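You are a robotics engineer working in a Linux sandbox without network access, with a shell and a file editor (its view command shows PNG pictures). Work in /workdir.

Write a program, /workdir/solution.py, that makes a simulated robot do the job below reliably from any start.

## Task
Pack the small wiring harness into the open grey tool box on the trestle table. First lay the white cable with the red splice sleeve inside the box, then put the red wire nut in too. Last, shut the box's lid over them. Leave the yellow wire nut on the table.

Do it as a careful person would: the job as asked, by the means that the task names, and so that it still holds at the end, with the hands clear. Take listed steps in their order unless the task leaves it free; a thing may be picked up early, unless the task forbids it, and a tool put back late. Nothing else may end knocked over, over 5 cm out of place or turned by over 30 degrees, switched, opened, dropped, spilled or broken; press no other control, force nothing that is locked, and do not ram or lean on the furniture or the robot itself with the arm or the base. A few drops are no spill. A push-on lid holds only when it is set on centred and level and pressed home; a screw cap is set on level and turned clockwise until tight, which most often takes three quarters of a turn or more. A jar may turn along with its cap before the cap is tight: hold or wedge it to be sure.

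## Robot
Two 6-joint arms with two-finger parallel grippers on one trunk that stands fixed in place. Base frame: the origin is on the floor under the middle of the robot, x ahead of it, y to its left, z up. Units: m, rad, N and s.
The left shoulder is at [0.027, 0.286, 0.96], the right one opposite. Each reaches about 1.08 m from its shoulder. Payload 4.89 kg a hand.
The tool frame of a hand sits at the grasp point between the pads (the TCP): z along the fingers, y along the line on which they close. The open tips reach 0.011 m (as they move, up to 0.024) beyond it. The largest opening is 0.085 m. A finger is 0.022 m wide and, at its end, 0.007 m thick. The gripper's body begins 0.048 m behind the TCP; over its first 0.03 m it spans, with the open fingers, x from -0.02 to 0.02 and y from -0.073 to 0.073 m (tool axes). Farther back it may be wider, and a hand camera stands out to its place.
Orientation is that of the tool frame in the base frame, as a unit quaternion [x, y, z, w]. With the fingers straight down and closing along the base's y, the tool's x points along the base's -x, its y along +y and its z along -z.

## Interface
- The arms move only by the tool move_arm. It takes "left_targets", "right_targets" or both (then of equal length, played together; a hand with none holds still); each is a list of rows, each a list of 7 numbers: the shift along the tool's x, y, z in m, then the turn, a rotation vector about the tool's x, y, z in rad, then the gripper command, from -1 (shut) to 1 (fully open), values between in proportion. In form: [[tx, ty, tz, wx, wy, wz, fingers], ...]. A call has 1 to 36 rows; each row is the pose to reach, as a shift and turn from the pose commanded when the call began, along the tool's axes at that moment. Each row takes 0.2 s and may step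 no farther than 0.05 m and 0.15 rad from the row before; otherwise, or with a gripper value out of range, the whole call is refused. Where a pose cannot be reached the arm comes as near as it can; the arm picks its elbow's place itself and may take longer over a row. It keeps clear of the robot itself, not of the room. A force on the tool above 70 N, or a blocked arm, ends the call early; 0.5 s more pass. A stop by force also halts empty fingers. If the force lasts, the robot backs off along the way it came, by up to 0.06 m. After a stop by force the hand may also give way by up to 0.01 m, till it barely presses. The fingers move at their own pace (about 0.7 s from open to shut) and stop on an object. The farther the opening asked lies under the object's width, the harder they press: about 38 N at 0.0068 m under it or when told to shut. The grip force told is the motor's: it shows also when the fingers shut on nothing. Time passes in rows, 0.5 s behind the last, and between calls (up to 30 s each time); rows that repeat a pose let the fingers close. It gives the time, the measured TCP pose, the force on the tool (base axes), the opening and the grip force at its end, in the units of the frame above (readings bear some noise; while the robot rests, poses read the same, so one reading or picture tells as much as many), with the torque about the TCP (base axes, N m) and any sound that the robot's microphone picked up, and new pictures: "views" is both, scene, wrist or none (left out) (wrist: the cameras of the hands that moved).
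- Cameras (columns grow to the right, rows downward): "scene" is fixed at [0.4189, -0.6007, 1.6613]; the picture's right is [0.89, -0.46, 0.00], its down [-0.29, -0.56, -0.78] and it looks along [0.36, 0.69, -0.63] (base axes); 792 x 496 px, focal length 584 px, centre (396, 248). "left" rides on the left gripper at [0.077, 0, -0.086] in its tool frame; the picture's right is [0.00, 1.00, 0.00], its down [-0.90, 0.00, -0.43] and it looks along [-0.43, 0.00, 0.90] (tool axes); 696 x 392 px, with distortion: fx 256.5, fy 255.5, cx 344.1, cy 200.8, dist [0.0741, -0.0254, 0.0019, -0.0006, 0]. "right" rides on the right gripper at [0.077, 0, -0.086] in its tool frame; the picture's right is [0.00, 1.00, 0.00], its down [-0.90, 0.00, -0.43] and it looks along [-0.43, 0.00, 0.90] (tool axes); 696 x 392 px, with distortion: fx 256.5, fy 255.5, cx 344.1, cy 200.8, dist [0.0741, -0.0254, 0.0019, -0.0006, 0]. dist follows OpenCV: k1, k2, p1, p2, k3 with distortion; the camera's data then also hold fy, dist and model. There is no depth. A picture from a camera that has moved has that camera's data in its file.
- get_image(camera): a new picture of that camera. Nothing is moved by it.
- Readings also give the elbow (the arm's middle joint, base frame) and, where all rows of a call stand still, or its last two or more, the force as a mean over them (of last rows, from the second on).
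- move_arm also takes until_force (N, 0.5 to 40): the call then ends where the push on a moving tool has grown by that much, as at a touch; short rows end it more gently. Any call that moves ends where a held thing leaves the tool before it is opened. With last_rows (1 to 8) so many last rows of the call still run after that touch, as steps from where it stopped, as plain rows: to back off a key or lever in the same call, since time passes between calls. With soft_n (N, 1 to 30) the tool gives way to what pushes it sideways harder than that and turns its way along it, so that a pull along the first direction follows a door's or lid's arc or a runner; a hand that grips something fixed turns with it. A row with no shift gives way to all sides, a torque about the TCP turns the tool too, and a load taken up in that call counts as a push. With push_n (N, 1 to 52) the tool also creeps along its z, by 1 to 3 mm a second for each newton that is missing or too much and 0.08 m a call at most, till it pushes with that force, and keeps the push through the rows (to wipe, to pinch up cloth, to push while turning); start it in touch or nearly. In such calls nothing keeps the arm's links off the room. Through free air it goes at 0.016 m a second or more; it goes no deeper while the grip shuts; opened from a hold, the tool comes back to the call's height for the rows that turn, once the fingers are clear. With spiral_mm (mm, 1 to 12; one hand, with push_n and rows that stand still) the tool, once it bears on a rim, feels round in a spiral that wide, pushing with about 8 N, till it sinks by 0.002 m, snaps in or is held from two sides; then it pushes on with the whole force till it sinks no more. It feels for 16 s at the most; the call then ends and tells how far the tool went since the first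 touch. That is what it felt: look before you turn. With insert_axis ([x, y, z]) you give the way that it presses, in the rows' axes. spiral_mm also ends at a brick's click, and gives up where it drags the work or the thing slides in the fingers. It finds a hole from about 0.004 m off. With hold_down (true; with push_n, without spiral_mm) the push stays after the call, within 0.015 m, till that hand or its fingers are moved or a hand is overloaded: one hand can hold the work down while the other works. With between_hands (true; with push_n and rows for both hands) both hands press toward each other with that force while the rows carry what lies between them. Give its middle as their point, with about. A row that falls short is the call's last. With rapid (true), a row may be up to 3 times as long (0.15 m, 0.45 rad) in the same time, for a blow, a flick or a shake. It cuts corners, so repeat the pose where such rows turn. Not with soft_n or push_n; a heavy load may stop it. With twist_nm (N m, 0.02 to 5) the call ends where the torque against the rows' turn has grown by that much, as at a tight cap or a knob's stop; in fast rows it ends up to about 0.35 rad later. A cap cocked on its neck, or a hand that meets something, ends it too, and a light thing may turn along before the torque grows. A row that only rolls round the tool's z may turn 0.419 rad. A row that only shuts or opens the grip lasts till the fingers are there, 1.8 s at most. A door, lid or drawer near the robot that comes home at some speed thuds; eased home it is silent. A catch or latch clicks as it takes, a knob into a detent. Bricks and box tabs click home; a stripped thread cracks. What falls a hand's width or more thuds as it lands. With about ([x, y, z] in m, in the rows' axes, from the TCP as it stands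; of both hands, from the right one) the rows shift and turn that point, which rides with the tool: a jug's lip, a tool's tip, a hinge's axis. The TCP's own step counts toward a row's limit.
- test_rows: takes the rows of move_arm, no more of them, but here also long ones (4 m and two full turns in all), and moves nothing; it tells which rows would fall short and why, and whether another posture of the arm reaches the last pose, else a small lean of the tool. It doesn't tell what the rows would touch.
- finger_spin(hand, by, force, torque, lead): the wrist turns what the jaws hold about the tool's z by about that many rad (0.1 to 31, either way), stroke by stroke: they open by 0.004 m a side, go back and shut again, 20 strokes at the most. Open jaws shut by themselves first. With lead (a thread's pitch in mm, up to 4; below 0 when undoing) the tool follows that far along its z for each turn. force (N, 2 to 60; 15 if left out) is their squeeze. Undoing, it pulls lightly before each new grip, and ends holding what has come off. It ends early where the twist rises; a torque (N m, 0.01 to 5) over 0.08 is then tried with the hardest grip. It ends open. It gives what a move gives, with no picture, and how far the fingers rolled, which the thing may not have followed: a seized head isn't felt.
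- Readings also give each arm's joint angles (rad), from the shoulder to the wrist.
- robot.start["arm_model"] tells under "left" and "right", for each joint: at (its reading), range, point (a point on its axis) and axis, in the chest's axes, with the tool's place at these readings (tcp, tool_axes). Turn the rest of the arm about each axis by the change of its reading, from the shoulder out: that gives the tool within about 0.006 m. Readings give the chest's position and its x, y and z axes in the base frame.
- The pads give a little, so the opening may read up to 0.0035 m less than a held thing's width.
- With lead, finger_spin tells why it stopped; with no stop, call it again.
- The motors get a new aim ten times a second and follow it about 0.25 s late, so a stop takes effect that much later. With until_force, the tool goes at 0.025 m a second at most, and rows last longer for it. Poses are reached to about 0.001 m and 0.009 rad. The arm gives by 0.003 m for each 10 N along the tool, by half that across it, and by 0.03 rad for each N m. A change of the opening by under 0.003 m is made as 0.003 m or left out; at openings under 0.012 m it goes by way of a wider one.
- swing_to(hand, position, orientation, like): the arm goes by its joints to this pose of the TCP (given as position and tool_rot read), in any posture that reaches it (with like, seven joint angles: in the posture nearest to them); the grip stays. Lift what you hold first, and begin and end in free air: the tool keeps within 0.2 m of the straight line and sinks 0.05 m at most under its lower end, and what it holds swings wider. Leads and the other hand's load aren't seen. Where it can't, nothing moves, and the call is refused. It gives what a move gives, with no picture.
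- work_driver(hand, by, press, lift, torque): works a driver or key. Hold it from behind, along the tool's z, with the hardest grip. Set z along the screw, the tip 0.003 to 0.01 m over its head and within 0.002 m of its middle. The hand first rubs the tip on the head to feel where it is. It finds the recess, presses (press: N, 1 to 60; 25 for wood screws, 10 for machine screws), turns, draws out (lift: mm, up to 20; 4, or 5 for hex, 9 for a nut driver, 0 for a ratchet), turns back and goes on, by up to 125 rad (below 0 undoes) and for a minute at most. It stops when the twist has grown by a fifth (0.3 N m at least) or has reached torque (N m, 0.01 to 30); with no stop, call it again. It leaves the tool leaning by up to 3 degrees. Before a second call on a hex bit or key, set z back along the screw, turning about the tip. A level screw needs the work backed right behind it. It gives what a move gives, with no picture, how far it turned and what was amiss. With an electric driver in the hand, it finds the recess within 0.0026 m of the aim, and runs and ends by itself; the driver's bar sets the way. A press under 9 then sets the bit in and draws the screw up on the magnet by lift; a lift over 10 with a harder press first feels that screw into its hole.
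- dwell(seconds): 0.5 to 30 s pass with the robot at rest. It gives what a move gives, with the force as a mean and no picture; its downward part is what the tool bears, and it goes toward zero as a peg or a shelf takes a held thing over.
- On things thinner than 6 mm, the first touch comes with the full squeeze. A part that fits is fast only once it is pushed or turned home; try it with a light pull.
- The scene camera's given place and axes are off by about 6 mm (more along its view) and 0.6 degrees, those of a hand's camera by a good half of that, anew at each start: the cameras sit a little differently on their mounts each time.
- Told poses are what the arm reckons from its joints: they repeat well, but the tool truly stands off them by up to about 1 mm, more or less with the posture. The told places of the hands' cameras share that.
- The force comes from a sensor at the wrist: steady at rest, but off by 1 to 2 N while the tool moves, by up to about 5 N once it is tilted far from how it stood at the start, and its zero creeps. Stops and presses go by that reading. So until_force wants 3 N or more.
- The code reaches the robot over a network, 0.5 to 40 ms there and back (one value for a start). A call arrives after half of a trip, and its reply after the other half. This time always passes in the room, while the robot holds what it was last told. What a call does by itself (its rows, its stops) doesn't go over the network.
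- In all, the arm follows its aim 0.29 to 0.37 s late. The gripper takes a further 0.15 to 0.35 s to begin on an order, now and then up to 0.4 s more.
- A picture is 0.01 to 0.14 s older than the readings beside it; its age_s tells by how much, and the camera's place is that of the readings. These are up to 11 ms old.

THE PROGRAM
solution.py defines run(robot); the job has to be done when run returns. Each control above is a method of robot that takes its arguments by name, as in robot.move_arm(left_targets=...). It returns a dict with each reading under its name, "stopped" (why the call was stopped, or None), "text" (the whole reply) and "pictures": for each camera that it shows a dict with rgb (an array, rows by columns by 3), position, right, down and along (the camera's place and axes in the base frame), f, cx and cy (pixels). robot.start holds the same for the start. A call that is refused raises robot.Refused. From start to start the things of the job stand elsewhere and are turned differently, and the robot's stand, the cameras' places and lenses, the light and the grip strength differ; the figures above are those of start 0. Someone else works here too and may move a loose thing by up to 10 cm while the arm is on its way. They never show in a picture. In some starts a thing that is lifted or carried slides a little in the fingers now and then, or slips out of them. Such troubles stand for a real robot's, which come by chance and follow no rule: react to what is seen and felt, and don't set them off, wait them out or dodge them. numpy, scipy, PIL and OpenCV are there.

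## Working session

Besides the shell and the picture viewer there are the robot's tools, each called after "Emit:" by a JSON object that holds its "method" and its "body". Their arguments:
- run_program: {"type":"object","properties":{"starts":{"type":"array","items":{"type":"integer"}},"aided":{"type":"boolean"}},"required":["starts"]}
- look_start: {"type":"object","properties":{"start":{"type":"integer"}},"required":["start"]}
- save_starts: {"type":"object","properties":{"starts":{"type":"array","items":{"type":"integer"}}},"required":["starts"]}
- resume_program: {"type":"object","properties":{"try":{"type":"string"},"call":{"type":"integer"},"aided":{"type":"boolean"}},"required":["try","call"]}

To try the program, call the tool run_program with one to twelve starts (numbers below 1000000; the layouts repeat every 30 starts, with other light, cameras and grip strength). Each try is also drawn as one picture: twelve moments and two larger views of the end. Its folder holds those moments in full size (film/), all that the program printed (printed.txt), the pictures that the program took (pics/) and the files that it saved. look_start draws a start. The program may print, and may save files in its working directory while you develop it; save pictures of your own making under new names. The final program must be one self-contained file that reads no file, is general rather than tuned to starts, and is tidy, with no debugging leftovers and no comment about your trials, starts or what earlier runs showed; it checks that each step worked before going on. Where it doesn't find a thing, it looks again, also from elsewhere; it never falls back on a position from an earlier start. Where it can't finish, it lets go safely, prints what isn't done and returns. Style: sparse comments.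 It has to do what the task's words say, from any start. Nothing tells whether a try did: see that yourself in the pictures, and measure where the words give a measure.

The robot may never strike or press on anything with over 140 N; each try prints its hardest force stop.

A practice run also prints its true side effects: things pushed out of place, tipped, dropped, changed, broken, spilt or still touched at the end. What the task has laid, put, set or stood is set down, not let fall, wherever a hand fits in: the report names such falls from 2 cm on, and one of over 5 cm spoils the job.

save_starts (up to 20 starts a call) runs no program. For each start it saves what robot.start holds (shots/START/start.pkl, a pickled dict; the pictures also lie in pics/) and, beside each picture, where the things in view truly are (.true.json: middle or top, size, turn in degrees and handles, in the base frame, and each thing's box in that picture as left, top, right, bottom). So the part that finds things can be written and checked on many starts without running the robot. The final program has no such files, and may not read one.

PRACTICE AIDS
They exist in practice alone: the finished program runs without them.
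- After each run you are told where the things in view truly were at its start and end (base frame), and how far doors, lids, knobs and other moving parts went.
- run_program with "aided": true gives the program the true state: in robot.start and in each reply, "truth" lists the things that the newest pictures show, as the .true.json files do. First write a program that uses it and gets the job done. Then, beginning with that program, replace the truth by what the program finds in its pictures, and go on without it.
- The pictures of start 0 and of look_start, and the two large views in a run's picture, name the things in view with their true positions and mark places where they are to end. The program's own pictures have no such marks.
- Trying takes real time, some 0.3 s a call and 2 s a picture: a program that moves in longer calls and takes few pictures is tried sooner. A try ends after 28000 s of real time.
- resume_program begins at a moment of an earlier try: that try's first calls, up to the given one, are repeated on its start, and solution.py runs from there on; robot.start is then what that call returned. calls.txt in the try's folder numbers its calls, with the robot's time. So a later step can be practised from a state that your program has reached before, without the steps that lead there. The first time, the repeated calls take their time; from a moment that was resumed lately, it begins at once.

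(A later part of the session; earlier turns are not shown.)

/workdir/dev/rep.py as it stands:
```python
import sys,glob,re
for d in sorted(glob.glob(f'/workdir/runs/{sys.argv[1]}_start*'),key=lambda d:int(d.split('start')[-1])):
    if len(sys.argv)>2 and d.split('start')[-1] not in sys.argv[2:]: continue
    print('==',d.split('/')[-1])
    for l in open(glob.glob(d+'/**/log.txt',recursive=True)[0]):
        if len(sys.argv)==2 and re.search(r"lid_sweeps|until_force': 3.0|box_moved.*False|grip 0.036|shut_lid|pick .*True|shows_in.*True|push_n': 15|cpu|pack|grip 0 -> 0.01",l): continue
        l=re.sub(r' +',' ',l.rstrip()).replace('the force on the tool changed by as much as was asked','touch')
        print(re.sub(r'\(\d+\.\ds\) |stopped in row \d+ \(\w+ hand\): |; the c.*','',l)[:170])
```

```bash
cd /workdir && python3 dev/rep.py 012
```

```text
== 012_start97
[ 19.3] find_box [ 0.6934 -0.1464] 270.2 err [3.3749 3.6482] 0.2
[ 35.3] look_at [0.6845 0.3213 0.782 ] left 2782
[ 46.6] measure the cable [0.6853 0.3395 0.7818] r 1.00 yaw 125 ground 0.775 miss 0.3 pts 102 ERR [-0.7 0.5 1.8]
[ 46.6] handling left [0.6853 0.3395 0.801 ] z [ 0. 0. -1.] y [0.82 0.57 0. ] cost 2.2
[ 63.7] . left {} [0.6856 0.3391 0.9257] F [-0.1 -0.7 -0.6] gap 0.0 the held thing left the tool
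[ 65.5] pick False left gap 0.0
[ 67.6] look_at [0.6853 0.3395 0.7818] left 2677
[ 79.0] measure the cable [0.6848 0.3389 0.7819] r 1.00 yaw 126 ground 0.775 miss 0.9 pts 108 ERR [-0.2 0.9 1.9]
[ 79.0] handling left [0.6966 0.3228 0.801 ] z [ 0. 0. -1.] y [0.81 0.59 0. ] cost 4.1
[ 103.0] . left {} [0.6857 0.0744 0.9785] F [ 0.1 0. -0.4] gap 0.0 the held thing left the tool
[ 103.0] !! heard: thud
[ 103.0] go FAILED left 399 [0.6857 0.0744 0.9785] [ 0.6932 -0.0914 0.975 ]
[ 104.9] look_at [0.6857 0.0744 0.775 ] left 2052
[ 107.1] look_at [0.6765 0.1563 0.782 ] left 2868
[ 118.4] measure the cable [0.6792 0.1538 0.782 ] r 1.00 yaw 105 ground 0.775 miss 0.4 pts 282 ERR [0.2 0.8 2. ]
[ 118.4] handling left [0.6792 0.1538 0.801 ] z [ 0. 0. -1.] y [0.97 0.26 0. ] cost 1.5
[ 153.3] . left {'until_force': 4.0} [ 0.6925 -0.0966 0.8069] F [-0.7 0.5 0.7] gap 0.012 touch
[ 158.6] set_down True local [-0.05 0. 0.03] z [ 0. 0. -1.] y [1. 0. 0.] cost 1.1
[ 163.4] look_at [0.9771 0.2157 0.782 ] left 683
[ 177.9] measure the red wire nut [0.9771 0.2324 0.7811] r 1.00 yaw 75 ground 0.775 miss 0.7 pts 6156 ERR [ 0.1 0.4 -6.9]
[ 177.9] handling left [0.9774 0.2324 0.8025] z [ 0.17 -0. -0.98] y [0.01 1. 0. ] cost 16.3
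[ 190.7] shows_in False
[ 193.3] pick False left gap 0.036
[ 198.9] look_at [0.9771 0.2324 0.7811] left 699
[ 201.1] look_at [1.0159 0.2925 0.782 ] left 520
[ 212.3] measure the red wire nut [1.0147 0.2913 0.7811] r 1.00 yaw 66 ground 0.775 miss 1.1 pts 4398 ERR [ 0.7 -0.7 -6.9]
[ 212.3] handling left [1.0098 0.2978 0.8033] z [ 0.2 -0.28 -0.94] y [0.8 0.59 0. ] cost 9.5
[ 250.8] . left {'until_force': 4.0} [ 0.6937 -0.2391 0.8076] F [0.2 0.2 1.3] gap 0.0147 touch
[ 255.8] set_down True local [0.0919 0. 0.0332] z [ 0. -0.34 -0.94] y [1. 0. 0.] cost 2.5
[ 296.1] lid_height 0.0071
[ 298.3] !! heard: click
[ 301.9] lid_height 0.0001
== 012_start110
[ 19.3] find_box [0.8925 0.029 ] 190.7 err [0.4595 7.0126] 0.7
[ 36.3] look_at [ 0.4318 -0.018 0.782 ] left 3450
[ 47.3] measure the cable [ 0.4219 -0.0146 0.7814] r 1.00 yaw 77 ground 0.775 miss 0.5 pts 165 ERR [0.9 1.4 1.4]
[ 47.3] handling left [ 0.4219 -0.0146 0.801 ] z [ 0. 0. -1.] y [ 0.97 -0.22 0. ] cost 2.6
[ 86.0] set_down True local [0.075 0. 0.0306] z [ 0. 0. -1.] y [ 0.65 -0.76 0. ] cost 2.2
[ 89.6] look_at [0.535 0.3086 0.782 ] left 3160
[ 101.5] measure the red wire nut [0.531 0.3116 0.7816] r 0.62 yaw 145 ground 0.775 miss 0.6 pts 5694 ERR [ 1. 0.6 -6.4]
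[ 101.5] handling left [0.5313 0.3156 0.801 ] z [ 0. 0. -1.] y [-1. 0.08 0. ] cost 18.8
[ 149.1] set_down True local [-0.0234 0.0014 0.0343] z [ 0.26 0.02 -0.97] y [0.32 0.94 0.1 ] cost 9.6
[ 179.6] !! heard: click
[ 186.5] lid_height -0.0015
[ 192.5] lid_height -0.0016
== 012_start111
[ 18.9] find_box [ 0.8646 -0.0342] 5.4 err [ 3.6491 -2.2168] 0.4
[ 35.4] look_at [ 0.4519 -0.0598 0.782 ] left 3015
[ 45.9] measure the cable [ 0.4527 -0.0626 0.7819] r 1.00 yaw 130 ground 0.775 miss 0.9 pts 165 ERR [ 0.7 -0.6 1.9]
[ 45.9] handling left none
[ 45.9] handling right [ 0.4375 -0.0442 0.8025] z [ 0.11 -0.13 -0.98] y [0.77 0.64 0. ] cost 7.9
[ 92.1] set_down True local [-0.0239 0. 0.0316] z [ 0.17 0.02 -0.98] y [-0.09 1. 0. ] cost 2.4
[ 101.6] look_at [0.4955 0.1425 0.782 ] left 2702
[ 114.4] measure the red wire nut [0.5018 0.1424 0.7819] r 0.87 yaw 47 ground 0.775 miss 0.8 pts 2325 ERR [ 0.8 -1.6 -6.1]
[ 114.4] handling left none
[ 114.4] handling right [0.5025 0.1255 0.8033] z [-0.02 0.5 -0.87] y [1. 0.04 0. ] cost 20.1
[ 165.5] set_down True local [0.113 0.033 0.0324] z [ 0.32 0.39 -0.87] y [ 0.77 -0.64 0. ] cost 7.9
[ 202.9] lid_height 0.0071
[ 205.1] !! heard: click
[ 208.4] lid_height 0.0008
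```

Emit:
{"method": "run_program", "body": {"starts": [124,125,126,128,129,130], "aided": true}}

```text
start 124: the program ran to its end; ended at 301 s after 122 calls; force stops 0; side effects: none; picture: runs/013_start124/film.png
truly, at the start (base frame, m): sleeved cable splice middle [0.792, 0.269, 0.78], turned 124.0 degrees; tool box middle [0.74, -0.1, 0.836], turned -90.0 degrees; wire nut middle [0.88, 0.221, 0.788], turned 137.0 degrees; tool box lid middle [0.915, -0.1, 0.992], turned to 105.0 degrees (shut 0.0, open 105.0)
truly, at the end (base frame, m): sleeved cable splice middle [0.743, -0.05, 0.784], turned 106.0 degrees; tool box middle [0.74, -0.1, 0.836], turned -90.0 degrees; wire nut middle [0.759, -0.2, 0.792], turned 93.0 degrees; tool box lid middle [0.739, -0.1, 0.942], turned to -0.0 degrees (shut 0.0, open 105.0)
truly, parts that move: tool box lid turns from 0 (shut) to 105 (open) degrees: 105 at the start, -0 to 105 on the way, -0 at the end; screw gun chuck turns from 0 (shut) to 360 (open) degrees: -0 at the start, -0 to -0 on the way, -0 at the end; screw gun direction switch slides from 0 (shut) to 8 (open) mm: 0 at the start, 0 to 0 on the way, 0 at the end; screw gun trigger slides from 0 (shut) to 8 (open) mm: -0 at the start, -0 to -0 on the way, -0 at the end; pack five release button turns from 0 (shut) to 12 (open) degrees: -0 at the start, -0 to -0 on the way, -0 at the end; third cleat screw slides from 0 (shut) to 16 (open) mm: -0 at the start, -0 to -0 on the way, -0 at the end; second cleat screw slides from 0 (shut) to 10 (open) mm: 0 at the start, 0 to 0 on the way, 0 at the end; first cleat screw slides from 0 (shut) to 10 (open) mm: 0 at the start, 0 to 0 on the way, 0 at the end

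start 125: the program ran to its end; ended at 250 s after 100 calls; force stops 0; side effects: none; picture: runs/013_start125/film.png
truly, at the start (base frame, m): sleeved cable splice middle [0.703, 0.284, 0.78], turned 98.0 degrees; tool box middle [0.701, -0.197, 0.836], turned -86.0 degrees; wire nut middle [0.832, 0.144, 0.788], turned -82.0 degrees; tool box lid middle [0.875, -0.186, 0.992], turned to 105.0 degrees (shut 0.0, open 105.0)
truly, at the end (base frame, m): sleeved cable splice middle [0.696, -0.148, 0.785], turned 64.0 degrees; tool box middle [0.701, -0.197, 0.836], turned -86.0 degrees; wire nut middle [0.662, -0.075, 0.792], turned -11.0 degrees; tool box lid middle [0.7, -0.197, 0.942], turned to -0.0 degrees (shut 0.0, open 105.0)
truly, parts that move: tool box lid turns from 0 (shut) to 105 (open) degrees: 105 at the start, -0 to 105 on the way, -0 at the end; screw gun chuck turns from 0 (shut) to 360 (open) degrees: -0 at the start, -0 to -0 on the way, -0 at the end; screw gun direction switch slides from 0 (shut) to 8 (open) mm: 0 at the start, 0 to 0 on the way, 0 at the end; screw gun trigger slides from 0 (shut) to 8 (open) mm: -0 at the start, -0 to -0 on the way, -0 at the end; second cleat screw slides from 0 (shut) to 10 (open) mm: 0 at the start, 0 to 0 on the way, 0 at the end; third cleat screw slides from 0 (shut) to 16 (open) mm: -0 at the start, -0 to -0 on the way, -0 at the end; first cleat screw slides from 0 (shut) to 10 (open) mm: 0 at the start, 0 to 0 on the way, 0 at the end; pack six release button turns from 0 (shut) to 12 (open) degrees: -0 at the start, -0 to -0 on the way, -0 at the end

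start 126: the program ran to its end; ended at 249 s after 100 calls; force stops 0; side effects: none; picture: runs/013_start126/film.png
truly, at the start (base frame, m): sleeved cable splice middle [0.742, 0.322, 0.78], turned 12.0 degrees; tool box middle [0.69, -0.15, 0.836], turned -90.0 degrees; wire nut middle [0.996, 0.285, 0.788], turned -8.0 degrees; tool box lid middle [0.865, -0.15, 0.992], turned to 105.0 degrees (shut 0.0, open 105.0)
truly, at the end (base frame, m): sleeved cable splice middle [0.688, -0.099, 0.784], turned -59.0 degrees; tool box middle [0.69, -0.15, 0.836], turned -90.0 degrees; wire nut middle [0.689, -0.224, 0.792], turned -62.0 degrees; tool box lid middle [0.689, -0.15, 0.942], turned to -0.0 degrees (shut 0.0, open 105.0)
truly, parts that move: tool box lid turns from 0 (shut) to 105 (open) degrees: 105 at the start, -0 to 105 on the way, -0 at the end; screw gun chuck turns from 0 (shut) to 360 (open) degrees: -0 at the start, -0 to -0 on the way, -0 at the end; screw gun direction switch slides from 0 (shut) to 8 (open) mm: 0 at the start, 0 to 0 on the way, 0 at the end; screw gun trigger slides from 0 (shut) to 8 (open) mm: -0 at the start, -0 to -0 on the way, -0 at the end; third cleat screw slides from 0 (shut) to 16 (open) mm: -0 at the start, -0 to -0 on the way, -0 at the end; second cleat screw slides from 0 (shut) to 10 (open) mm: 0 at the start, 0 to 0 on the way, 0 at the end; first cleat screw slides from 0 (shut) to 10 (open) mm: 0 at the start, 0 to 0 on the way, 0 at the end; pack five release button turns from 0 (shut) to 12 (open) degrees: -0 at the start, -0 to -0 on the way, -0 at the end

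start 128: the program ran to its end; ended at 199 s after 78 calls; force stops 0; side effects: none; picture: runs/013_start128/film.png
truly, at the start (base frame, m): sleeved cable splice middle [0.664, 0.354, 0.78], turned -54.0 degrees; tool box middle [0.736, -0.089, 0.836], turned 99.0 degrees; wire nut middle [0.889, 0.26, 0.788], turned -123.0 degrees; tool box lid middle [0.564, -0.117, 0.992], turned to 105.0 degrees (shut 0.0, open 105.0)
truly, at the end (base frame, m): sleeved cable splice middle [0.723, -0.018, 0.784], turned -51.0 degrees; tool box middle [0.737, -0.089, 0.836], turned 99.0 degrees; wire nut middle [0.711, -0.149, 0.792], turned 90.0 degrees; tool box lid middle [0.738, -0.089, 0.942], turned to -0.0 degrees (shut 0.0, open 105.0)
truly, parts that move: tool box lid turns from 0 (shut) to 105 (open) degrees: 105 at the start, -0 to 105 on the way, -0 at the end; screw gun chuck turns from 0 (shut) to 360 (open) degrees: -0 at the start, -0 to -0 on the way, -0 at the end; screw gun direction switch slides from 0 (shut) to 8 (open) mm: 0 at the start, 0 to 0 on the way, 0 at the end; screw gun trigger slides from 0 (shut) to 8 (open) mm: -0 at the start, -0 to -0 on the way, -0 at the end; third cleat screw slides from 0 (shut) to 16 (open) mm: -0 at the start, -0 to -0 on the way, -0 at the end; table charger switch turns from 0 (shut) to 52 (open) degrees: -0 at the start, -0 to -0 on the way, -0 at the end; pack five release button turns from 0 (shut) to 12 (open) degrees: -0 at the start, -0 to -0 on the way, -0 at the end; second cleat screw slides from 0 (shut) to 10 (open) mm: 0 at the start, 0 to 0 on the way, 0 at the end

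start 129: the program ran to its end; ended at 225 s after 97 calls; force stops 0; side effects: none; picture: runs/013_start129/film.png
truly, at the start (base frame, m): sleeved cable splice middle [0.724, 0.197, 0.78], turned -93.0 degrees; tool box middle [0.708, -0.14, 0.836], turned 91.0 degrees; wire nut middle [0.835, 0.197, 0.788], turned 173.0 degrees; tool box lid middle [0.533, -0.145, 0.992], turned to 105.0 degrees (shut 0.0, open 105.0)
truly, at the end (base frame, m): sleeved cable splice middle [0.686, -0.092, 0.784], turned -103.0 degrees; tool box middle [0.708, -0.14, 0.836], turned 92.0 degrees; wire nut middle [0.685, -0.194, 0.792], turned 121.0 degrees; tool box lid middle [0.709, -0.14, 0.942], turned to -0.0 degrees (shut 0.0, open 105.0)
truly, parts that move: tool box lid turns from 0 (shut) to 105 (open) degrees: 105 at the start, -0 to 105 on the way, -0 at the end; screw gun chuck turns from 0 (shut) to 360 (open) degrees: -0 at the start, -0 to -0 on the way, -0 at the end; screw gun direction switch slides from 0 (shut) to 8 (open) mm: 0 at the start, 0 to 0 on the way, 0 at the end; screw gun trigger slides from 0 (shut) to 8 (open) mm: -0 at the start, -0 to -0 on the way, -0 at the end; second cleat screw slides from 0 (shut) to 10 (open) mm: 0 at the start, 0 to 0 on the way, 0 at the end; first cleat screw slides from 0 (shut) to 10 (open) mm: 0 at the start, 0 to 0 on the way, 0 at the end; table charger switch turns from 0 (shut) to 52 (open) degrees: -0 at the start, -0 to -0 on the way, -0 at the end; third cleat screw slides from 0 (shut) to 16 (open) mm: -0 at the start, -0 to -0 on the way, -0 at the end

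start 130: the program ran to its end; ended at 210 s after 78 calls; force stops 0; side effects: none; picture: runs/013_start130/film.png
truly, at the start (base frame, m): sleeved cable splice middle [0.683, 0.442, 0.78], turned 26.0 degrees; tool box middle [0.69, -0.1, 0.836], turned -90.0 degrees; wire nut middle [0.823, 0.177, 0.788], turned -147.0 degrees; tool box lid middle [0.865, -0.1, 0.992], turned to 105.0 degrees (shut 0.0, open 105.0)
truly, at the end (base frame, m): sleeved cable splice middle [0.691, -0.052, 0.784], turned -60.0 degrees; tool box middle [0.689, -0.1, 0.836], turned -90.0 degrees; wire nut middle [0.691, -0.153, 0.792], turned -123.0 degrees; tool box lid middle [0.688, -0.1, 0.942], turned to -0.0 degrees (shut 0.0, open 105.0)
truly, parts that move: tool box lid turns from 0 (shut) to 105 (open) degrees: 105 at the start, -0 to 105 on the way, -0 at the end; screw gun chuck turns from 0 (shut) to 360 (open) degrees: -0 at the start, -0 to -0 on the way, -0 at the end; second cleat screw slides from 0 (shut) to 10 (open) mm: 0 at the start, 0 to 0 on the way, 0 at the end; third cleat screw slides from 0 (shut) to 16 (open) mm: -0 at the start, -0 to -0 on the way, -0 at the end; first cleat screw slides from 0 (shut) to 10 (open) mm: 0 at the start, 0 to 0 on the way, 0 at the end; screw gun direction switch slides from 0 (shut) to 8 (open) mm: 0 at the start, 0 to 0 on the way, 0 at the end; screw gun trigger slides from 0 (shut) to 8 (open) mm: -0 at the start, -0 to -0 on the way, -0 at the end; table charger switch turns from 0 (shut) to 52 (open) degrees: -0 at the start, -0 to -0 on the way, -0 at the end
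```

```bash
cd /workdir && python3 dev/rep.py 013
```

```text
== 013_start124
[ 19.0] find_box [ 0.7429 -0.1 ] 270.5 err [2.8787 0.0185] 0.5
[ 37.0] look_at [0.7958 0.2752 0.782 ] left 2064
[ 51.3] measure the cable [0.7926 0.2685 0.7824] r 1.00 yaw 124 ground 0.775 miss 0.5 pts 1026 ERR [ 0.6 -0.5 2.4]
[ 51.3] handling left [0.7926 0.2685 0.801 ] z [ 0. 0. -1.] y [0.83 0.56 0. ] cost 1.7
[ 74.5] . left {} [0.7787 0.1449 0.987 ] F [ 0.5 -0.1 0.4] gap 0.0 the held thing left the tool
[ 74.5] !! heard: thud
[ 74.5] go FAILED left 370 [0.7787 0.1449 0.987 ] [ 0.7424 -0.05 0.975 ]
[ 77.7] look_at [0.7787 0.1449 0.775 ] left 1696
[ 92.0] measure the cable [0.7826 0.1861 0.7824] r 1.00 yaw 116 ground 0.775 miss 0.4 pts 1548 ERR [-0.4 0.1 2.4]
[ 92.0] handling left [0.7826 0.1861 0.801 ] z [ 0. 0. -1.] y [0.9 0.43 0. ] cost 1.4
[ 134.6] set_down True local [-0.05 -0. 0.03] z [ 0. 0. -1.] y [0.96 0.27 0. ] cost 1.0
[ 139.7] look_at [0.8814 0.2277 0.782 ] left 1214
[ 157.2] measure the red wire nut [0.8803 0.2209 0.7819] r 1.00 yaw 138 ground 0.775 miss 0.3 pts 3180 ERR [ 0.3 -0.1 -6.1]
[ 157.2] handling left [0.8767 0.2217 0.8025] z [ 0.17 -0.04 -0.98] y [0.21 0.98 0. ] cost 5.4
[ 177.9] . left {} [0.8629 0.2245 0.8841] F [0.1 0.9 0.3] gap 0.0 the held thing left the tool
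[ 180.2] pick False left gap 0.0
[ 185.1] look_at [0.8803 0.2209 0.7819] left 1229
[ 201.3] measure the red wire nut [0.8704 0.2427 0.7822] r 1.00 yaw 154 ground 0.775 miss 0.3 pts 2832 ERR [-0.6 -0.3 -5.8]
[ 201.3] handling left [0.8668 0.2424 0.8025] z [ 0.17 0.01 -0.98] y [-0.06 1. 0. ] cost 5.1
[ 240.2] . left {'until_force': 4.0} [ 0.7566 -0.1967 0.809 ] F [-0.2 0.6 1.7] gap 0.0148 touch
[ 245.3] set_down True local [0.0969 0.0132 0.0315] z [ 0.09 -0.15 -0.98] y [0.86 0.51 0. ] cost 2.2
[ 285.3] lid_height 0.0068
[ 287.6] !! heard: click
[ 291.7] lid_height 0.0
== 013_start125
[ 18.9] find_box [ 0.7 -0.1971] 273.8 err [-0.9583 -0.0808] -0.2
[ 36.0] look_at [0.7148 0.3 0.782 ] left 2700
[ 47.5] measure the cable [0.7035 0.2847 0.7822] r 1.00 yaw 97 ground 0.775 miss 0.5 pts 336 ERR [0.5 0.7 2.2]
[ 47.5] handling left [0.7035 0.2847 0.801 ] z [ 0. 0. -1.] y [0.99 0.13 0. ] cost 2.3
[ 65.4] . left {} [0.7034 0.2845 0.8848] F [-0.2 -0.2 -0.2] gap 0.0 the held thing left the tool
[ 67.6] pick False left gap 0.0
[ 70.0] look_at [0.7035 0.2847 0.7822] left 2743
[ 81.6] measure the cable [0.7211 0.2867 0.7822] r 1.00 yaw 97 ground 0.775 miss 0.6 pts 630 ERR [2.1 0.7 1.2]
[ 81.6] handling left [0.7211 0.2867 0.801 ] z [ 0. 0. -1.] y [0.99 0.13 0. ] cost 2.4
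[ 117.9] . left {'until_force': 4.0} [ 0.6967 -0.1473 0.8055] F [-0.2 0. 0.1] gap 0.0101 touch
[ 123.1] set_down True local [-0.05 -0. 0.03] z [ 0. 0. -1.] y [ 0.9 -0.44 0. ] cost 1.7
[ 131.2] look_at [0.8374 0.1454 0.782 ] left 1356
[ 147.0] measure the red wire nut [0.8328 0.1447 0.7816] r 1.00 yaw 100 ground 0.775 miss 0.5 pts 2466 ERR [ 0.8 0.7 -6.4]
[ 147.0] handling left [0.8307 0.1416 0.8025] z [ 0.1 0.14 -0.98] y [-0.82 0.57 0. ] cost 8.1
[ 188.5] . left {'until_force': 4.0} [ 0.6651 -0.0767 0.8092] F [0.2 0.4 1.2] gap 0.0147 touch
[ 194.2] set_down True local [-0.1224 -0.0274 0.0319] z [-0.13 0.11 -0.98] y [-0.66 -0.75 0. ] cost 4.0
[ 235.2] lid_height 0.0064
[ 237.4] !! heard: click
[ 241.1] lid_height -0.0001
== 013_start126
[ 19.1] find_box [ 0.6889 -0.1489] 270.3 err [-1.0588 1.0966] 0.3
[ 36.9] look_at [0.7425 0.32 0.782 ] left 2454
[ 48.5] measure the cable [0.7426 0.3224 0.782 ] r 1.00 yaw -168 ground 0.775 miss 0.5 pts 927 ERR [0.6 0.4 2. ]
[ 48.5] handling left [0.7426 0.3224 0.801 ] z [ 0. 0. -1.] y [-0.21 0.98 0. ] cost 2.2
[ 62.6] . left {'until_force': 4.0} [0.7425 0.3224 0.8044] F [0.1 0.1 1.2] gap 0.0355 touch
[ 65.7] pick False left gap 0.0355
[ 67.8] look_at [0.7426 0.3224 0.782 ] left 2456
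[ 69.8] look_at [0.6868 0.2923 0.782 ] left 2839
[ 81.4] measure the cable [0.6899 0.2956 0.7823] r 1.00 yaw -168 ground 0.775 miss 0.8 pts 33 ERR [-0.1 -0.4 2.3]
[ 81.4] handling left [0.6899 0.2956 0.801 ] z [ 0. 0. -1.] y [-0.21 0.98 0. ] cost 2.1
[ 118.5] . left {'until_force': 4.0} [ 0.6887 -0.0992 0.8048] F [ 0.4 -0.3 -0.3] gap 0.012 touch
[ 123.8] set_down True local [-0.05 -0. 0.03] z [ 0. 0. -1.] y [0.86 0.5 0. ] cost 2.0
[ 133.4] look_at [0.9899 0.2618 0.782 ] left 637
[ 149.3] measure the red wire nut [0.9967 0.2861 0.7816] r 1.00 yaw 174 ground 0.775 miss 0.3 pts 5553 ERR [ 0.7 1.1 -6.4]
[ 149.3] handling left [0.9933 0.2874 0.8025] z [ 0.16 -0.06 -0.98] y [0.36 0.93 0. ] cost 7.2
[ 188.8] . left {'until_force': 4.0} [ 0.6887 -0.2207 0.8069] F [0.3 0.1 0.4] gap 0.0157 touch
[ 194.3] set_down True local [ 0.0714 -0.001 0.0319] z [ 0.05 -0.17 -0.98] y [0.96 0.26 0. ] cost 4.2
[ 233.8] lid_height 0.0072
[ 236.0] !! heard: click
[ 240.1] lid_height 0.0001
== 013_start128
[ 19.7] find_box [ 0.7351 -0.0928] 99.4 err [-0.9214 -3.8454] 0.4
[ 37.4] look_at [0.6688 0.3477 0.782 ] left 2485
[ 49.0] measure the cable [0.6644 0.3546 0.783 ] r 1.00 yaw 126 ground 0.775 miss 0.5 pts 111 ERR [0.4 0.6 3. ]
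[ 49.0] handling left [0.6664 0.3518 0.8025] z [-0.1 0.14 -0.98] y [0.81 0.59 0. ] cost 6.5
[ 87.5] set_down True local [ 0.072 -0.0017 0.0315] z [-0.11 0.13 -0.98] y [0.77 0.63 0. ] cost 4.0
[ 91.2] look_at [0.8974 0.2511 0.782 ] left 1290
[ 105.8] measure the red wire nut [0.8893 0.2604 0.7826] r 1.00 yaw 65 ground 0.775 miss 0.4 pts 3690 ERR [ 0.3 0.4 -5.4]
[ 105.8] handling left [0.8818 0.2597 0.8025] z [ 0.17 0.02 -0.98] y [-0.09 1. 0. ] cost 17.7
[ 150.6] set_down True local [-0.0419 0.0236 0.0341] z [-0.18 -0.26 -0.95] y [ 0.93 -0.36 -0.08] cost 7.4
[ 186.8] lid_height 0.0066
[ 189.0] !! heard: click
[ 192.5] lid_height 0.0002
== 013_start129
[ 19.1] find_box [ 0.7031 -0.1412] 91.4 err [-4.924 -1.1918] 0.4
[ 35.3] look_at [0.7125 0.2038 0.782 ] left 2345
[ 46.6] measure the cable [0.7231 0.1966 0.7832] r 1.00 yaw 86 ground 0.775 miss 0.4 pts 306 ERR [-0.9 -0.4 3.2]
[ 46.6] handling left [0.7231 0.1966 0.801 ] z [ 0. 0. -1.] y [ 1. -0.06 0. ] cost 9.6
[ 84.9] set_down True local [0.0493 0.0123 0.0336] z [-0.15 0.04 -0.99] y [ 0.96 -0.23 -0.16] cost 9.0
[ 87.8] look_at [0.8224 0.2034 0.782 ] left 1697
[ 100.4] measure the red wire nut [0.8341 0.1963 0.7827] r 1.00 yaw 166 ground 0.775 miss 0.5 pts 3066 ERR [-0.9 -0.7 -5.3]
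[ 100.4] handling left [0.8175 0.1959 0.8033] z [ 0.5 0.01 -0.87] y [-0.02 1. 0. ] cost 19.4
[ 113.8] shows_in False
[ 116.7] pick False left gap 0.0361
[ 120.9] look_at [0.8341 0.1963 0.7827] left 1601
[ 122.8] look_at [0.8051 0.2349 0.782 ] left 1883
[ 135.3] measure the red wire nut [0.8062 0.2379 0.7824] r 1.00 yaw 170 ground 0.775 miss 0.3 pts 3456 ERR [-0.8 -1.1 -5.6]
[ 135.3] handling left [0.8027 0.2385 0.8025] z [ 0.17 -0.03 -0.98] y [0.17 0.99 0. ] cost 16.5
[ 176.8] set_down True local [-0.0438 0.0114 0.038 ] z [-0.17 -0.31 -0.94] y [ 0.81 0.49 -0.31] cost 14.4
[ 212.9] lid_height 0.0064
[ 215.1] !! heard: click
[ 218.7] lid_height 0.0002
== 013_start130
[ 19.7] find_box [ 0.6913 -0.102 ] 270.0 err [ 1.2594 -2.0249] 0.0
[ 37.5] look_at [0.6773 0.4464 0.782 ] left 2312
[ 49.3] measure the cable [0.6833 0.4418 0.7828] r 1.00 yaw -153 ground 0.775 miss 0.4 pts 87 ERR [ 0.3 -0.2 2.8]
[ 49.3] handling left [0.6833 0.4418 0.801 ] z [ 0. 0. -1.] y [-0.45 0.89 0. ] cost 3.1
[ 89.9] set_down True local [-0.05 0. 0.03] z [ 0. 0. -1.] y [0.87 0.5 0. ] cost 2.4
[ 96.2] look_at [0.8161 0.1803 0.782 ] left 1352
[ 111.1] measure the red wire nut [0.8226 0.177 0.7823] r 1.00 yaw -144 ground 0.775 miss 0.4 pts 5043 ERR [-0.4 0. -5.7]
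[ 111.1] handling left [0.8226 0.177 0.801 ] z [ 0. 0. -1.] y [ 0.58 -0.81 0. ] cost 2.9
[ 149.1] . left {'until_force': 4.0} [ 0.6917 -0.1519 0.8052] F [-0.2 -0.1 0.5] gap 0.0157 touch
[ 154.2] set_down True local [ 0.05 -0. 0.03] z [ 0. 0. -1.] y [ 0.87 -0.5 0. ] cost 1.9
[ 195.1] lid_height 0.007
[ 197.4] !! heard: click
[ 201.2] lid_height 0.0006
```

Emit:
{"method": "run_program", "body": {"starts": [132,133,135,137,138,139], "aided": true}}

```text
start 132: the program ran to its end; ended at 250 s after 98 calls; force stops 0; side effects: none; picture: runs/014_start132/film.png
truly, at the start (base frame, m): sleeved cable splice middle [0.748, 0.293, 0.78], turned -68.0 degrees; tool box middle [0.69, -0.15, 0.836], turned -90.0 degrees; wire nut middle [0.968, 0.183, 0.788], turned 112.0 degrees; tool box lid middle [0.865, -0.15, 0.992], turned to 105.0 degrees (shut 0.0, open 105.0)
truly, at the end (base frame, m): sleeved cable splice middle [0.687, -0.102, 0.784], turned -105.0 degrees; tool box middle [0.69, -0.15, 0.836], turned -90.0 degrees; wire nut middle [0.702, -0.227, 0.792], turned 91.0 degrees; tool box lid middle [0.689, -0.15, 0.942], turned to -0.0 degrees (shut 0.0, open 105.0)
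truly, parts that move: tool box lid turns from 0 (shut) to 105 (open) degrees: 105 at the start, -0 to 105 on the way, -0 at the end; screw gun chuck turns from 0 (shut) to 360 (open) degrees: -0 at the start, -0 to -0 on the way, -0 at the end; screw gun direction switch slides from 0 (shut) to 8 (open) mm: 0 at the start, 0 to 0 on the way, 0 at the end; screw gun trigger slides from 0 (shut) to 8 (open) mm: -0 at the start, -0 to -0 on the way, -0 at the end; second cleat screw slides from 0 (shut) to 10 (open) mm: 0 at the start, 0 to 0 on the way, 0 at the end; third cleat screw slides from 0 (shut) to 16 (open) mm: -0 at the start, -0 to -0 on the way, -0 at the end; first cleat screw slides from 0 (shut) to 10 (open) mm: 0 at the start, 0 to 0 on the way, 0 at the end; pack five release button turns from 0 (shut) to 12 (open) degrees: -0 at the start, -0 to -0 on the way, -0 at the end

start 133: the program ran to its end; ended at 200 s after 78 calls; force stops 0; side effects: none; picture: runs/014_start133/film.png
truly, at the start (base frame, m): sleeved cable splice middle [0.735, 0.283, 0.78], turned -110.0 degrees; tool box middle [0.706, -0.188, 0.836], turned 86.0 degrees; wire nut middle [0.879, 0.079, 0.788], turned 116.0 degrees; tool box lid middle [0.532, -0.176, 0.992], turned to 105.0 degrees (shut 0.0, open 105.0)
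truly, at the end (base frame, m): sleeved cable splice middle [0.675, -0.142, 0.784], turned -80.0 degrees; tool box middle [0.706, -0.188, 0.836], turned 86.0 degrees; wire nut middle [0.699, -0.067, 0.792], turned -117.0 degrees; tool box lid middle [0.707, -0.188, 0.942], turned to -0.0 degrees (shut 0.0, open 105.0)
truly, parts that move: tool box lid turns from 0 (shut) to 105 (open) degrees: 105 at the start, -0 to 105 on the way, -0 at the end; screw gun chuck turns from 0 (shut) to 360 (open) degrees: -0 at the start, -0 to -0 on the way, -0 at the end; screw gun direction switch slides from 0 (shut) to 8 (open) mm: 0 at the start, 0 to 0 on the way, 0 at the end; screw gun trigger slides from 0 (shut) to 8 (open) mm: -0 at the start, -0 to -0 on the way, -0 at the end; second cleat screw slides from 0 (shut) to 10 (open) mm: 0 at the start, 0 to 0 on the way, 0 at the end; third cleat screw slides from 0 (shut) to 16 (open) mm: -0 at the start, -0 to -0 on the way, -0 at the end; first cleat screw slides from 0 (shut) to 10 (open) mm: 0 at the start, 0 to 0 on the way, 0 at the end; table charger switch turns from 0 (shut) to 52 (open) degrees: -0 at the start, -0 to -0 on the way, -0 at the end

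start 135: the program ran to its end; ended at 332 s after 139 calls; force stops 0; side effects: none; picture: runs/014_start135/film.png
truly, at the start (base frame, m): sleeved cable splice middle [0.754, 0.307, 0.78], turned -92.0 degrees; tool box middle [0.74, -0.2, 0.836], turned -90.0 degrees; wire nut middle [1.008, 0.127, 0.788], turned 148.0 degrees; tool box lid middle [0.915, -0.2, 0.992], turned to 105.0 degrees (shut 0.0, open 105.0)
truly, at the end (base frame, m): sleeved cable splice middle [0.74, -0.124, 0.784], turned -119.0 degrees; tool box middle [0.74, -0.2, 0.836], turned -90.0 degrees; wire nut middle [0.74, -0.262, 0.792], turned 106.0 degrees; tool box lid middle [0.739, -0.2, 0.942], turned to -0.0 degrees (shut 0.0, open 105.0)
truly, parts that move: tool box lid turns from 0 (shut) to 105 (open) degrees: 105 at the start, -0 to 105 on the way, -0 at the end; screw gun chuck turns from 0 (shut) to 360 (open) degrees: -0 at the start, -0 to -0 on the way, -0 at the end; screw gun direction switch slides from 0 (shut) to 8 (open) mm: 0 at the start, 0 to 0 on the way, 0 at the end; screw gun trigger slides from 0 (shut) to 8 (open) mm: -0 at the start, -0 to -0 on the way, -0 at the end; second cleat screw slides from 0 (shut) to 10 (open) mm: 0 at the start, 0 to 0 on the way, 0 at the end; third cleat screw slides from 0 (shut) to 16 (open) mm: -0 at the start, -0 to -0 on the way, -0 at the end; pack five release button turns from 0 (shut) to 12 (open) degrees: -0 at the start, -0 to -0 on the way, -0 at the end; first cleat screw slides from 0 (shut) to 10 (open) mm: 0 at the start, 0 to 0 on the way, 0 at the end

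start 137: the program ran to its end; ended at 285 s after 121 calls; force stops 0; side effects: none; picture: runs/014_start137/film.png
truly, at the start (base frame, m): sleeved cable splice middle [0.641, 0.108, 0.78], turned -37.0 degrees; tool box middle [0.677, -0.261, 0.836], turned 89.0 degrees; wire nut middle [0.974, 0.116, 0.788], turned 152.0 degrees; tool box lid middle [0.502, -0.258, 0.992], turned to 105.0 degrees (shut 0.0, open 105.0)
truly, at the end (base frame, m): sleeved cable splice middle [0.647, -0.234, 0.784], turned -110.0 degrees; tool box middle [0.677, -0.261, 0.836], turned 89.0 degrees; wire nut middle [0.691, -0.135, 0.792], turned -153.0 degrees; tool box lid middle [0.678, -0.261, 0.942], turned to -0.0 degrees (shut 0.0, open 105.0)
truly, parts that move: tool box lid turns from 0 (shut) to 105 (open) degrees: 105 at the start, -0 to 105 on the way, -0 at the end; screw gun chuck turns from 0 (shut) to 360 (open) degrees: -0 at the start, -0 to -0 on the way, -0 at the end; screw gun direction switch slides from 0 (shut) to 8 (open) mm: 0 at the start, 0 to 0 on the way, 0 at the end; screw gun trigger slides from 0 (shut) to 8 (open) mm: -0 at the start, -0 to -0 on the way, -0 at the end; third cleat screw slides from 0 (shut) to 16 (open) mm: -0 at the start, -0 to -0 on the way, -0 at the end; second cleat screw slides from 0 (shut) to 10 (open) mm: 0 at the start, 0 to 0 on the way, 0 at the end; first cleat screw slides from 0 (shut) to 10 (open) mm: 0 at the start, 0 to 0 on the way, 0 at the end; pack five release button turns from 0 (shut) to 12 (open) degrees: -0 at the start, -0 to -0 on the way, -0 at the end

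start 138: the program ran to its end; ended at 245 s after 99 calls; force stops 0; side effects: none; picture: runs/014_start138/film.png
truly, at the start (base frame, m): sleeved cable splice middle [0.745, 0.273, 0.78], turned 107.0 degrees; tool box middle [0.74, -0.2, 0.836], turned -90.0 degrees; wire nut middle [0.888, 0.21, 0.788], turned 96.0 degrees; tool box lid middle [0.915, -0.2, 0.992], turned to 105.0 degrees (shut 0.0, open 105.0)
truly, at the end (base frame, m): sleeved cable splice middle [0.742, -0.125, 0.784], turned -120.0 degrees; tool box middle [0.74, -0.2, 0.836], turned -90.0 degrees; wire nut middle [0.74, -0.326, 0.792], turned 29.0 degrees; tool box lid middle [0.739, -0.2, 0.942], turned to -0.0 degrees (shut 0.0, open 105.0)
truly, parts that move: tool box lid turns from 0 (shut) to 105 (open) degrees: 105 at the start, -0 to 105 on the way, -0 at the end; screw gun chuck turns from 0 (shut) to 360 (open) degrees: -0 at the start, -0 to -0 on the way, -0 at the end; screw gun trigger slides from 0 (shut) to 8 (open) mm: -0 at the start, -0 to -0 on the way, -0 at the end; third cleat screw slides from 0 (shut) to 16 (open) mm: -0 at the start, -0 to -0 on the way, -0 at the end; second cleat screw slides from 0 (shut) to 10 (open) mm: 0 at the start, 0 to 0 on the way, 0 at the end; first cleat screw slides from 0 (shut) to 10 (open) mm: 0 at the start, 0 to 0 on the way, 0 at the end; screw gun direction switch slides from 0 (shut) to 8 (open) mm: 0 at the start, 0 to 0 on the way, 0 at the end; pack five release button turns from 0 (shut) to 12 (open) degrees: -0 at the start, -0 to -0 on the way, -0 at the end

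start 139: the program ran to its end; ended at 232 s after 99 calls; force stops 0; side effects: none; picture: runs/014_start139/film.png
truly, at the start (base frame, m): sleeved cable splice middle [0.63, 0.319, 0.78], turned 30.0 degrees; tool box middle [0.686, -0.113, 0.836], turned 86.0 degrees; wire nut middle [0.823, 0.208, 0.788], turned -100.0 degrees; tool box lid middle [0.512, -0.101, 0.992], turned to 105.0 degrees (shut 0.0, open 105.0)
truly, at the end (base frame, m): sleeved cable splice middle [0.671, -0.041, 0.784], turned 56.0 degrees; tool box middle [0.686, -0.113, 0.836], turned 86.0 degrees; wire nut middle [0.665, -0.111, 0.792], turned 118.0 degrees; tool box lid middle [0.687, -0.113, 0.942], turned to -0.0 degrees (shut 0.0, open 105.0)
truly, parts that move: tool box lid turns from 0 (shut) to 105 (open) degrees: 105 at the start, -0 to 105 on the way, -0 at the end; screw gun chuck turns from 0 (shut) to 360 (open) degrees: -0 at the start, -0 to -0 on the way, -0 at the end; screw gun direction switch slides from 0 (shut) to 8 (open) mm: 0 at the start, 0 to 0 on the way, 0 at the end; screw gun trigger slides from 0 (shut) to 8 (open) mm: -0 at the start, -0 to -0 on the way, -0 at the end; second cleat screw slides from 0 (shut) to 10 (open) mm: 0 at the start, 0 to 0 on the way, 0 at the end; third cleat screw slides from 0 (shut) to 16 (open) mm: -0 at the start, -0 to -0 on the way, -0 at the end; first cleat screw slides from 0 (shut) to 10 (open) mm: 0 at the start, 0 to 0 on the way, 0 at the end; table charger switch turns from 0 (shut) to 52 (open) degrees: -0 at the start, -0 to -0 on the way, -0 at the end
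```

Emit:
{"method": "run_program", "body": {"starts": [142,143,145,146,148,149], "aided": true}}

```text
start 142: the program ran to its end; ended at 215 s after 79 calls; force stops 0; side effects: none; picture: runs/015_start142/film.png
truly, at the start (base frame, m): sleeved cable splice middle [0.641, 0.314, 0.78], turned -156.0 degrees; tool box middle [0.69, -0.15, 0.836], turned -90.0 degrees; wire nut middle [0.964, 0.166, 0.788], turned 84.0 degrees; tool box lid middle [0.865, -0.15, 0.992], turned to 105.0 degrees (shut 0.0, open 105.0)
truly, at the end (base frame, m): sleeved cable splice middle [0.689, -0.1, 0.784], turned 120.0 degrees; tool box middle [0.69, -0.15, 0.836], turned -90.0 degrees; wire nut middle [0.688, -0.226, 0.792], turned 120.0 degrees; tool box lid middle [0.689, -0.15, 0.942], turned to -0.0 degrees (shut 0.0, open 105.0)
truly, parts that move: tool box lid turns from 0 (shut) to 105 (open) degrees: 105 at the start, -0 to 105 on the way, -0 at the end; screw gun chuck turns from 0 (shut) to 360 (open) degrees: -0 at the start, -0 to -0 on the way, -0 at the end; screw gun direction switch slides from 0 (shut) to 8 (open) mm: 0 at the start, 0 to 0 on the way, 0 at the end; screw gun trigger slides from 0 (shut) to 8 (open) mm: -0 at the start, -0 to -0 on the way, -0 at the end; second cleat screw slides from 0 (shut) to 10 (open) mm: 0 at the start, 0 to 0 on the way, 0 at the end; third cleat screw slides from 0 (shut) to 16 (open) mm: -0 at the start, -0 to -0 on the way, -0 at the end; pack five release button turns from 0 (shut) to 12 (open) degrees: -0 at the start, -0 to -0 on the way, -0 at the end; first cleat screw slides from 0 (shut) to 10 (open) mm: 0 at the start, 0 to 0 on the way, 0 at the end

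start 143: the program ran to its end; ended at 286 s after 127 calls; force stops 0; side effects: none; picture: runs/015_start143/film.png
truly, at the start (base frame, m): sleeved cable splice middle [0.7, 0.359, 0.78], turned 100.0 degrees; tool box middle [0.74, -0.15, 0.836], turned -90.0 degrees; wire nut middle [1.038, 0.303, 0.788], turned 3.0 degrees; tool box lid middle [0.915, -0.15, 0.992], turned to 105.0 degrees (shut 0.0, open 105.0)
truly, at the end (base frame, m): sleeved cable splice middle [0.727, -0.138, 0.784], turned 74.0 degrees; tool box middle [0.739, -0.15, 0.836], turned -90.0 degrees; wire nut middle [0.725, -0.264, 0.792], turned -93.0 degrees; tool box lid middle [0.738, -0.15, 0.942], turned to -0.0 degrees (shut 0.0, open 105.0)
truly, parts that move: tool box lid turns from 0 (shut) to 105 (open) degrees: 105 at the start, -0 to 105 on the way, -0 at the end; screw gun chuck turns from 0 (shut) to 360 (open) degrees: -0 at the start, -0 to -0 on the way, -0 at the end; screw gun direction switch slides from 0 (shut) to 8 (open) mm: 0 at the start, 0 to 0 on the way, 0 at the end; screw gun trigger slides from 0 (shut) to 8 (open) mm: -0 at the start, -0 to -0 on the way, -0 at the end; second cleat screw slides from 0 (shut) to 10 (open) mm: 0 at the start, 0 to 0 on the way, 0 at the end; third cleat screw slides from 0 (shut) to 16 (open) mm: -0 at the start, -0 to -0 on the way, -0 at the end; first cleat screw slides from 0 (shut) to 10 (open) mm: 0 at the start, 0 to 0 on the way, 0 at the end; pack five release button turns from 0 (shut) to 12 (open) degrees: -0 at the start, -0 to -0 on the way, -0 at the end

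start 145: the program ran to its end; ended at 206 s after 79 calls; force stops 0; side effects: none; picture: runs/015_start145/film.png
truly, at the start (base frame, m): sleeved cable splice middle [0.763, 0.423, 0.78], turned -27.0 degrees; tool box middle [0.747, -0.077, 0.836], turned 92.0 degrees; wire nut middle [1.035, 0.341, 0.788], turned 99.0 degrees; tool box lid middle [0.572, -0.084, 0.992], turned to 105.0 degrees (shut 0.0, open 105.0)
truly, at the end (base frame, m): sleeved cable splice middle [0.717, -0.108, 0.784], turned -73.0 degrees; tool box middle [0.747, -0.077, 0.836], turned 92.0 degrees; wire nut middle [0.731, -0.011, 0.792], turned -108.0 degrees; tool box lid middle [0.748, -0.077, 0.942], turned to -0.0 degrees (shut 0.0, open 105.0)
truly, parts that move: tool box lid turns from 0 (shut) to 105 (open) degrees: 105 at the start, -0 to 105 on the way, -0 at the end; screw gun chuck turns from 0 (shut) to 360 (open) degrees: -0 at the start, -0 to -0 on the way, -0 at the end; screw gun direction switch slides from 0 (shut) to 8 (open) mm: 0 at the start, 0 to 0 on the way, 0 at the end; first cleat screw slides from 0 (shut) to 10 (open) mm: 0 at the start, 0 to 0 on the way, 0 at the end; second cleat screw slides from 0 (shut) to 10 (open) mm: 0 at the start, 0 to 0 on the way, 0 at the end; third cleat screw slides from 0 (shut) to 16 (open) mm: -0 at the start, -0 to -0 on the way, -0 at the end; screw gun trigger slides from 0 (shut) to 8 (open) mm: -0 at the start, -0 to -0 on the way, -0 at the end; table charger switch turns from 0 (shut) to 52 (open) degrees: -0 at the start, -0 to -0 on the way, -0 at the end

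start 146: the program ran to its end; ended at 202 s after 79 calls; force stops 0; side effects: none; picture: runs/015_start146/film.png
truly, at the start (base frame, m): sleeved cable splice middle [0.734, 0.217, 0.78], turned 51.0 degrees; tool box middle [0.718, -0.24, 0.836], turned -83.0 degrees; wire nut middle [1.001, 0.092, 0.788], turned 164.0 degrees; tool box lid middle [0.891, -0.219, 0.992], turned to 105.0 degrees (shut 0.0, open 105.0)
truly, at the end (base frame, m): sleeved cable splice middle [0.708, -0.167, 0.784], turned 67.0 degrees; tool box middle [0.718, -0.24, 0.836], turned -83.0 degrees; wire nut middle [0.724, -0.289, 0.792], turned 114.0 degrees; tool box lid middle [0.717, -0.24, 0.942], turned to -0.0 degrees (shut 0.0, open 105.0)
truly, parts that move: tool box lid turns from 0 (shut) to 105 (open) degrees: 105 at the start, -0 to 105 on the way, -0 at the end; screw gun chuck turns from 0 (shut) to 360 (open) degrees: -0 at the start, -0 to 0.1 on the way, 0.1 at the end; screw gun direction switch slides from 0 (shut) to 8 (open) mm: 0 at the start, 0 to 0 on the way, 0 at the end; screw gun trigger slides from 0 (shut) to 8 (open) mm: -0 at the start, -0 to -0 on the way, -0 at the end; pack five release button turns from 0 (shut) to 12 (open) degrees: -0 at the start, -0 to -0 on the way, -0 at the end; third cleat screw slides from 0 (shut) to 16 (open) mm: -0 at the start, -0 to -0 on the way, -0 at the end; first cleat screw slides from 0 (shut) to 10 (open) mm: 0 at the start, 0 to 0 on the way, 0 at the end; second cleat screw slides from 0 (shut) to 10 (open) mm: 0 at the start, 0 to 0 on the way, 0 at the end

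start 148: the program ran to its end; ended at 211 s after 80 calls; force stops 0; side effects: none; picture: runs/015_start148/film.png
truly, at the start (base frame, m): sleeved cable splice middle [0.723, 0.295, 0.78], turned 169.0 degrees; tool box middle [0.674, -0.117, 0.836], turned 89.0 degrees; wire nut middle [0.945, 0.13, 0.788], turned -49.0 degrees; tool box lid middle [0.499, -0.114, 0.992], turned to 105.0 degrees (shut 0.0, open 105.0)
truly, at the end (base frame, m): sleeved cable splice middle [0.663, -0.039, 0.784], turned 89.0 degrees; tool box middle [0.674, -0.117, 0.836], turned 89.0 degrees; wire nut middle [0.641, -0.168, 0.792], turned -162.0 degrees; tool box lid middle [0.675, -0.117, 0.942], turned to -0.0 degrees (shut 0.0, open 105.0)
truly, parts that move: tool box lid turns from 0 (shut) to 105 (open) degrees: 105 at the start, -0 to 105 on the way, -0 at the end; screw gun chuck turns from 0 (shut) to 360 (open) degrees: -0 at the start, -0 to -0 on the way, -0 at the end; screw gun direction switch slides from 0 (shut) to 8 (open) mm: 0 at the start, 0 to 0 on the way, 0 at the end; screw gun trigger slides from 0 (shut) to 8 (open) mm: -0 at the start, -0 to -0 on the way, -0 at the end; second cleat screw slides from 0 (shut) to 10 (open) mm: 0 at the start, 0 to 0 on the way, 0 at the end; third cleat screw slides from 0 (shut) to 16 (open) mm: -0 at the start, -0 to -0 on the way, -0 at the end; pack five release button turns from 0 (shut) to 12 (open) degrees: -0 at the start, -0 to -0 on the way, -0 at the end; first cleat screw slides from 0 (shut) to 10 (open) mm: 0 at the start, 0 to 0 on the way, 0 at the end

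start 149: the program ran to its end; ended at 206 s after 78 calls; force stops 0; side effects: none; picture: runs/015_start149/film.png
truly, at the start (base frame, m): sleeved cable splice middle [0.723, 0.443, 0.78], turned -21.0 degrees; tool box middle [0.691, -0.065, 0.836], turned -92.0 degrees; wire nut middle [0.957, 0.193, 0.788], turned -78.0 degrees; tool box lid middle [0.866, -0.071, 0.992], turned to 105.0 degrees (shut 0.0, open 105.0)
truly, at the end (base frame, m): sleeved cable splice middle [0.694, -0.014, 0.784], turned -62.0 degrees; tool box middle [0.691, -0.065, 0.836], turned -92.0 degrees; wire nut middle [0.69, -0.145, 0.792], turned -118.0 degrees; tool box lid middle [0.69, -0.065, 0.942], turned to -0.0 degrees (shut 0.0, open 105.0)
truly, parts that move: tool box lid turns from 0 (shut) to 105 (open) degrees: 105 at the start, -0 to 105 on the way, -0 at the end; screw gun chuck turns from 0 (shut) to 360 (open) degrees: -0 at the start, -0 to -0 on the way, -0 at the end; first cleat screw slides from 0 (shut) to 10 (open) mm: 0 at the start, 0 to 0 on the way, 0 at the end; second cleat screw slides from 0 (shut) to 10 (open) mm: 0 at the start, 0 to 0 on the way, 0 at the end; third cleat screw slides from 0 (shut) to 16 (open) mm: -0 at the start, -0 to -0 on the way, -0 at the end; screw gun direction switch slides from 0 (shut) to 8 (open) mm: 0 at the start, 0 to 0 on the way, 0 at the end; screw gun trigger slides from 0 (shut) to 8 (open) mm: -0 at the start, -0 to -0 on the way, -0 at the end; pack five release button turns from 0 (shut) to 12 (open) degrees: -0 at the start, -0 to -0 on the way, -0 at the end
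```

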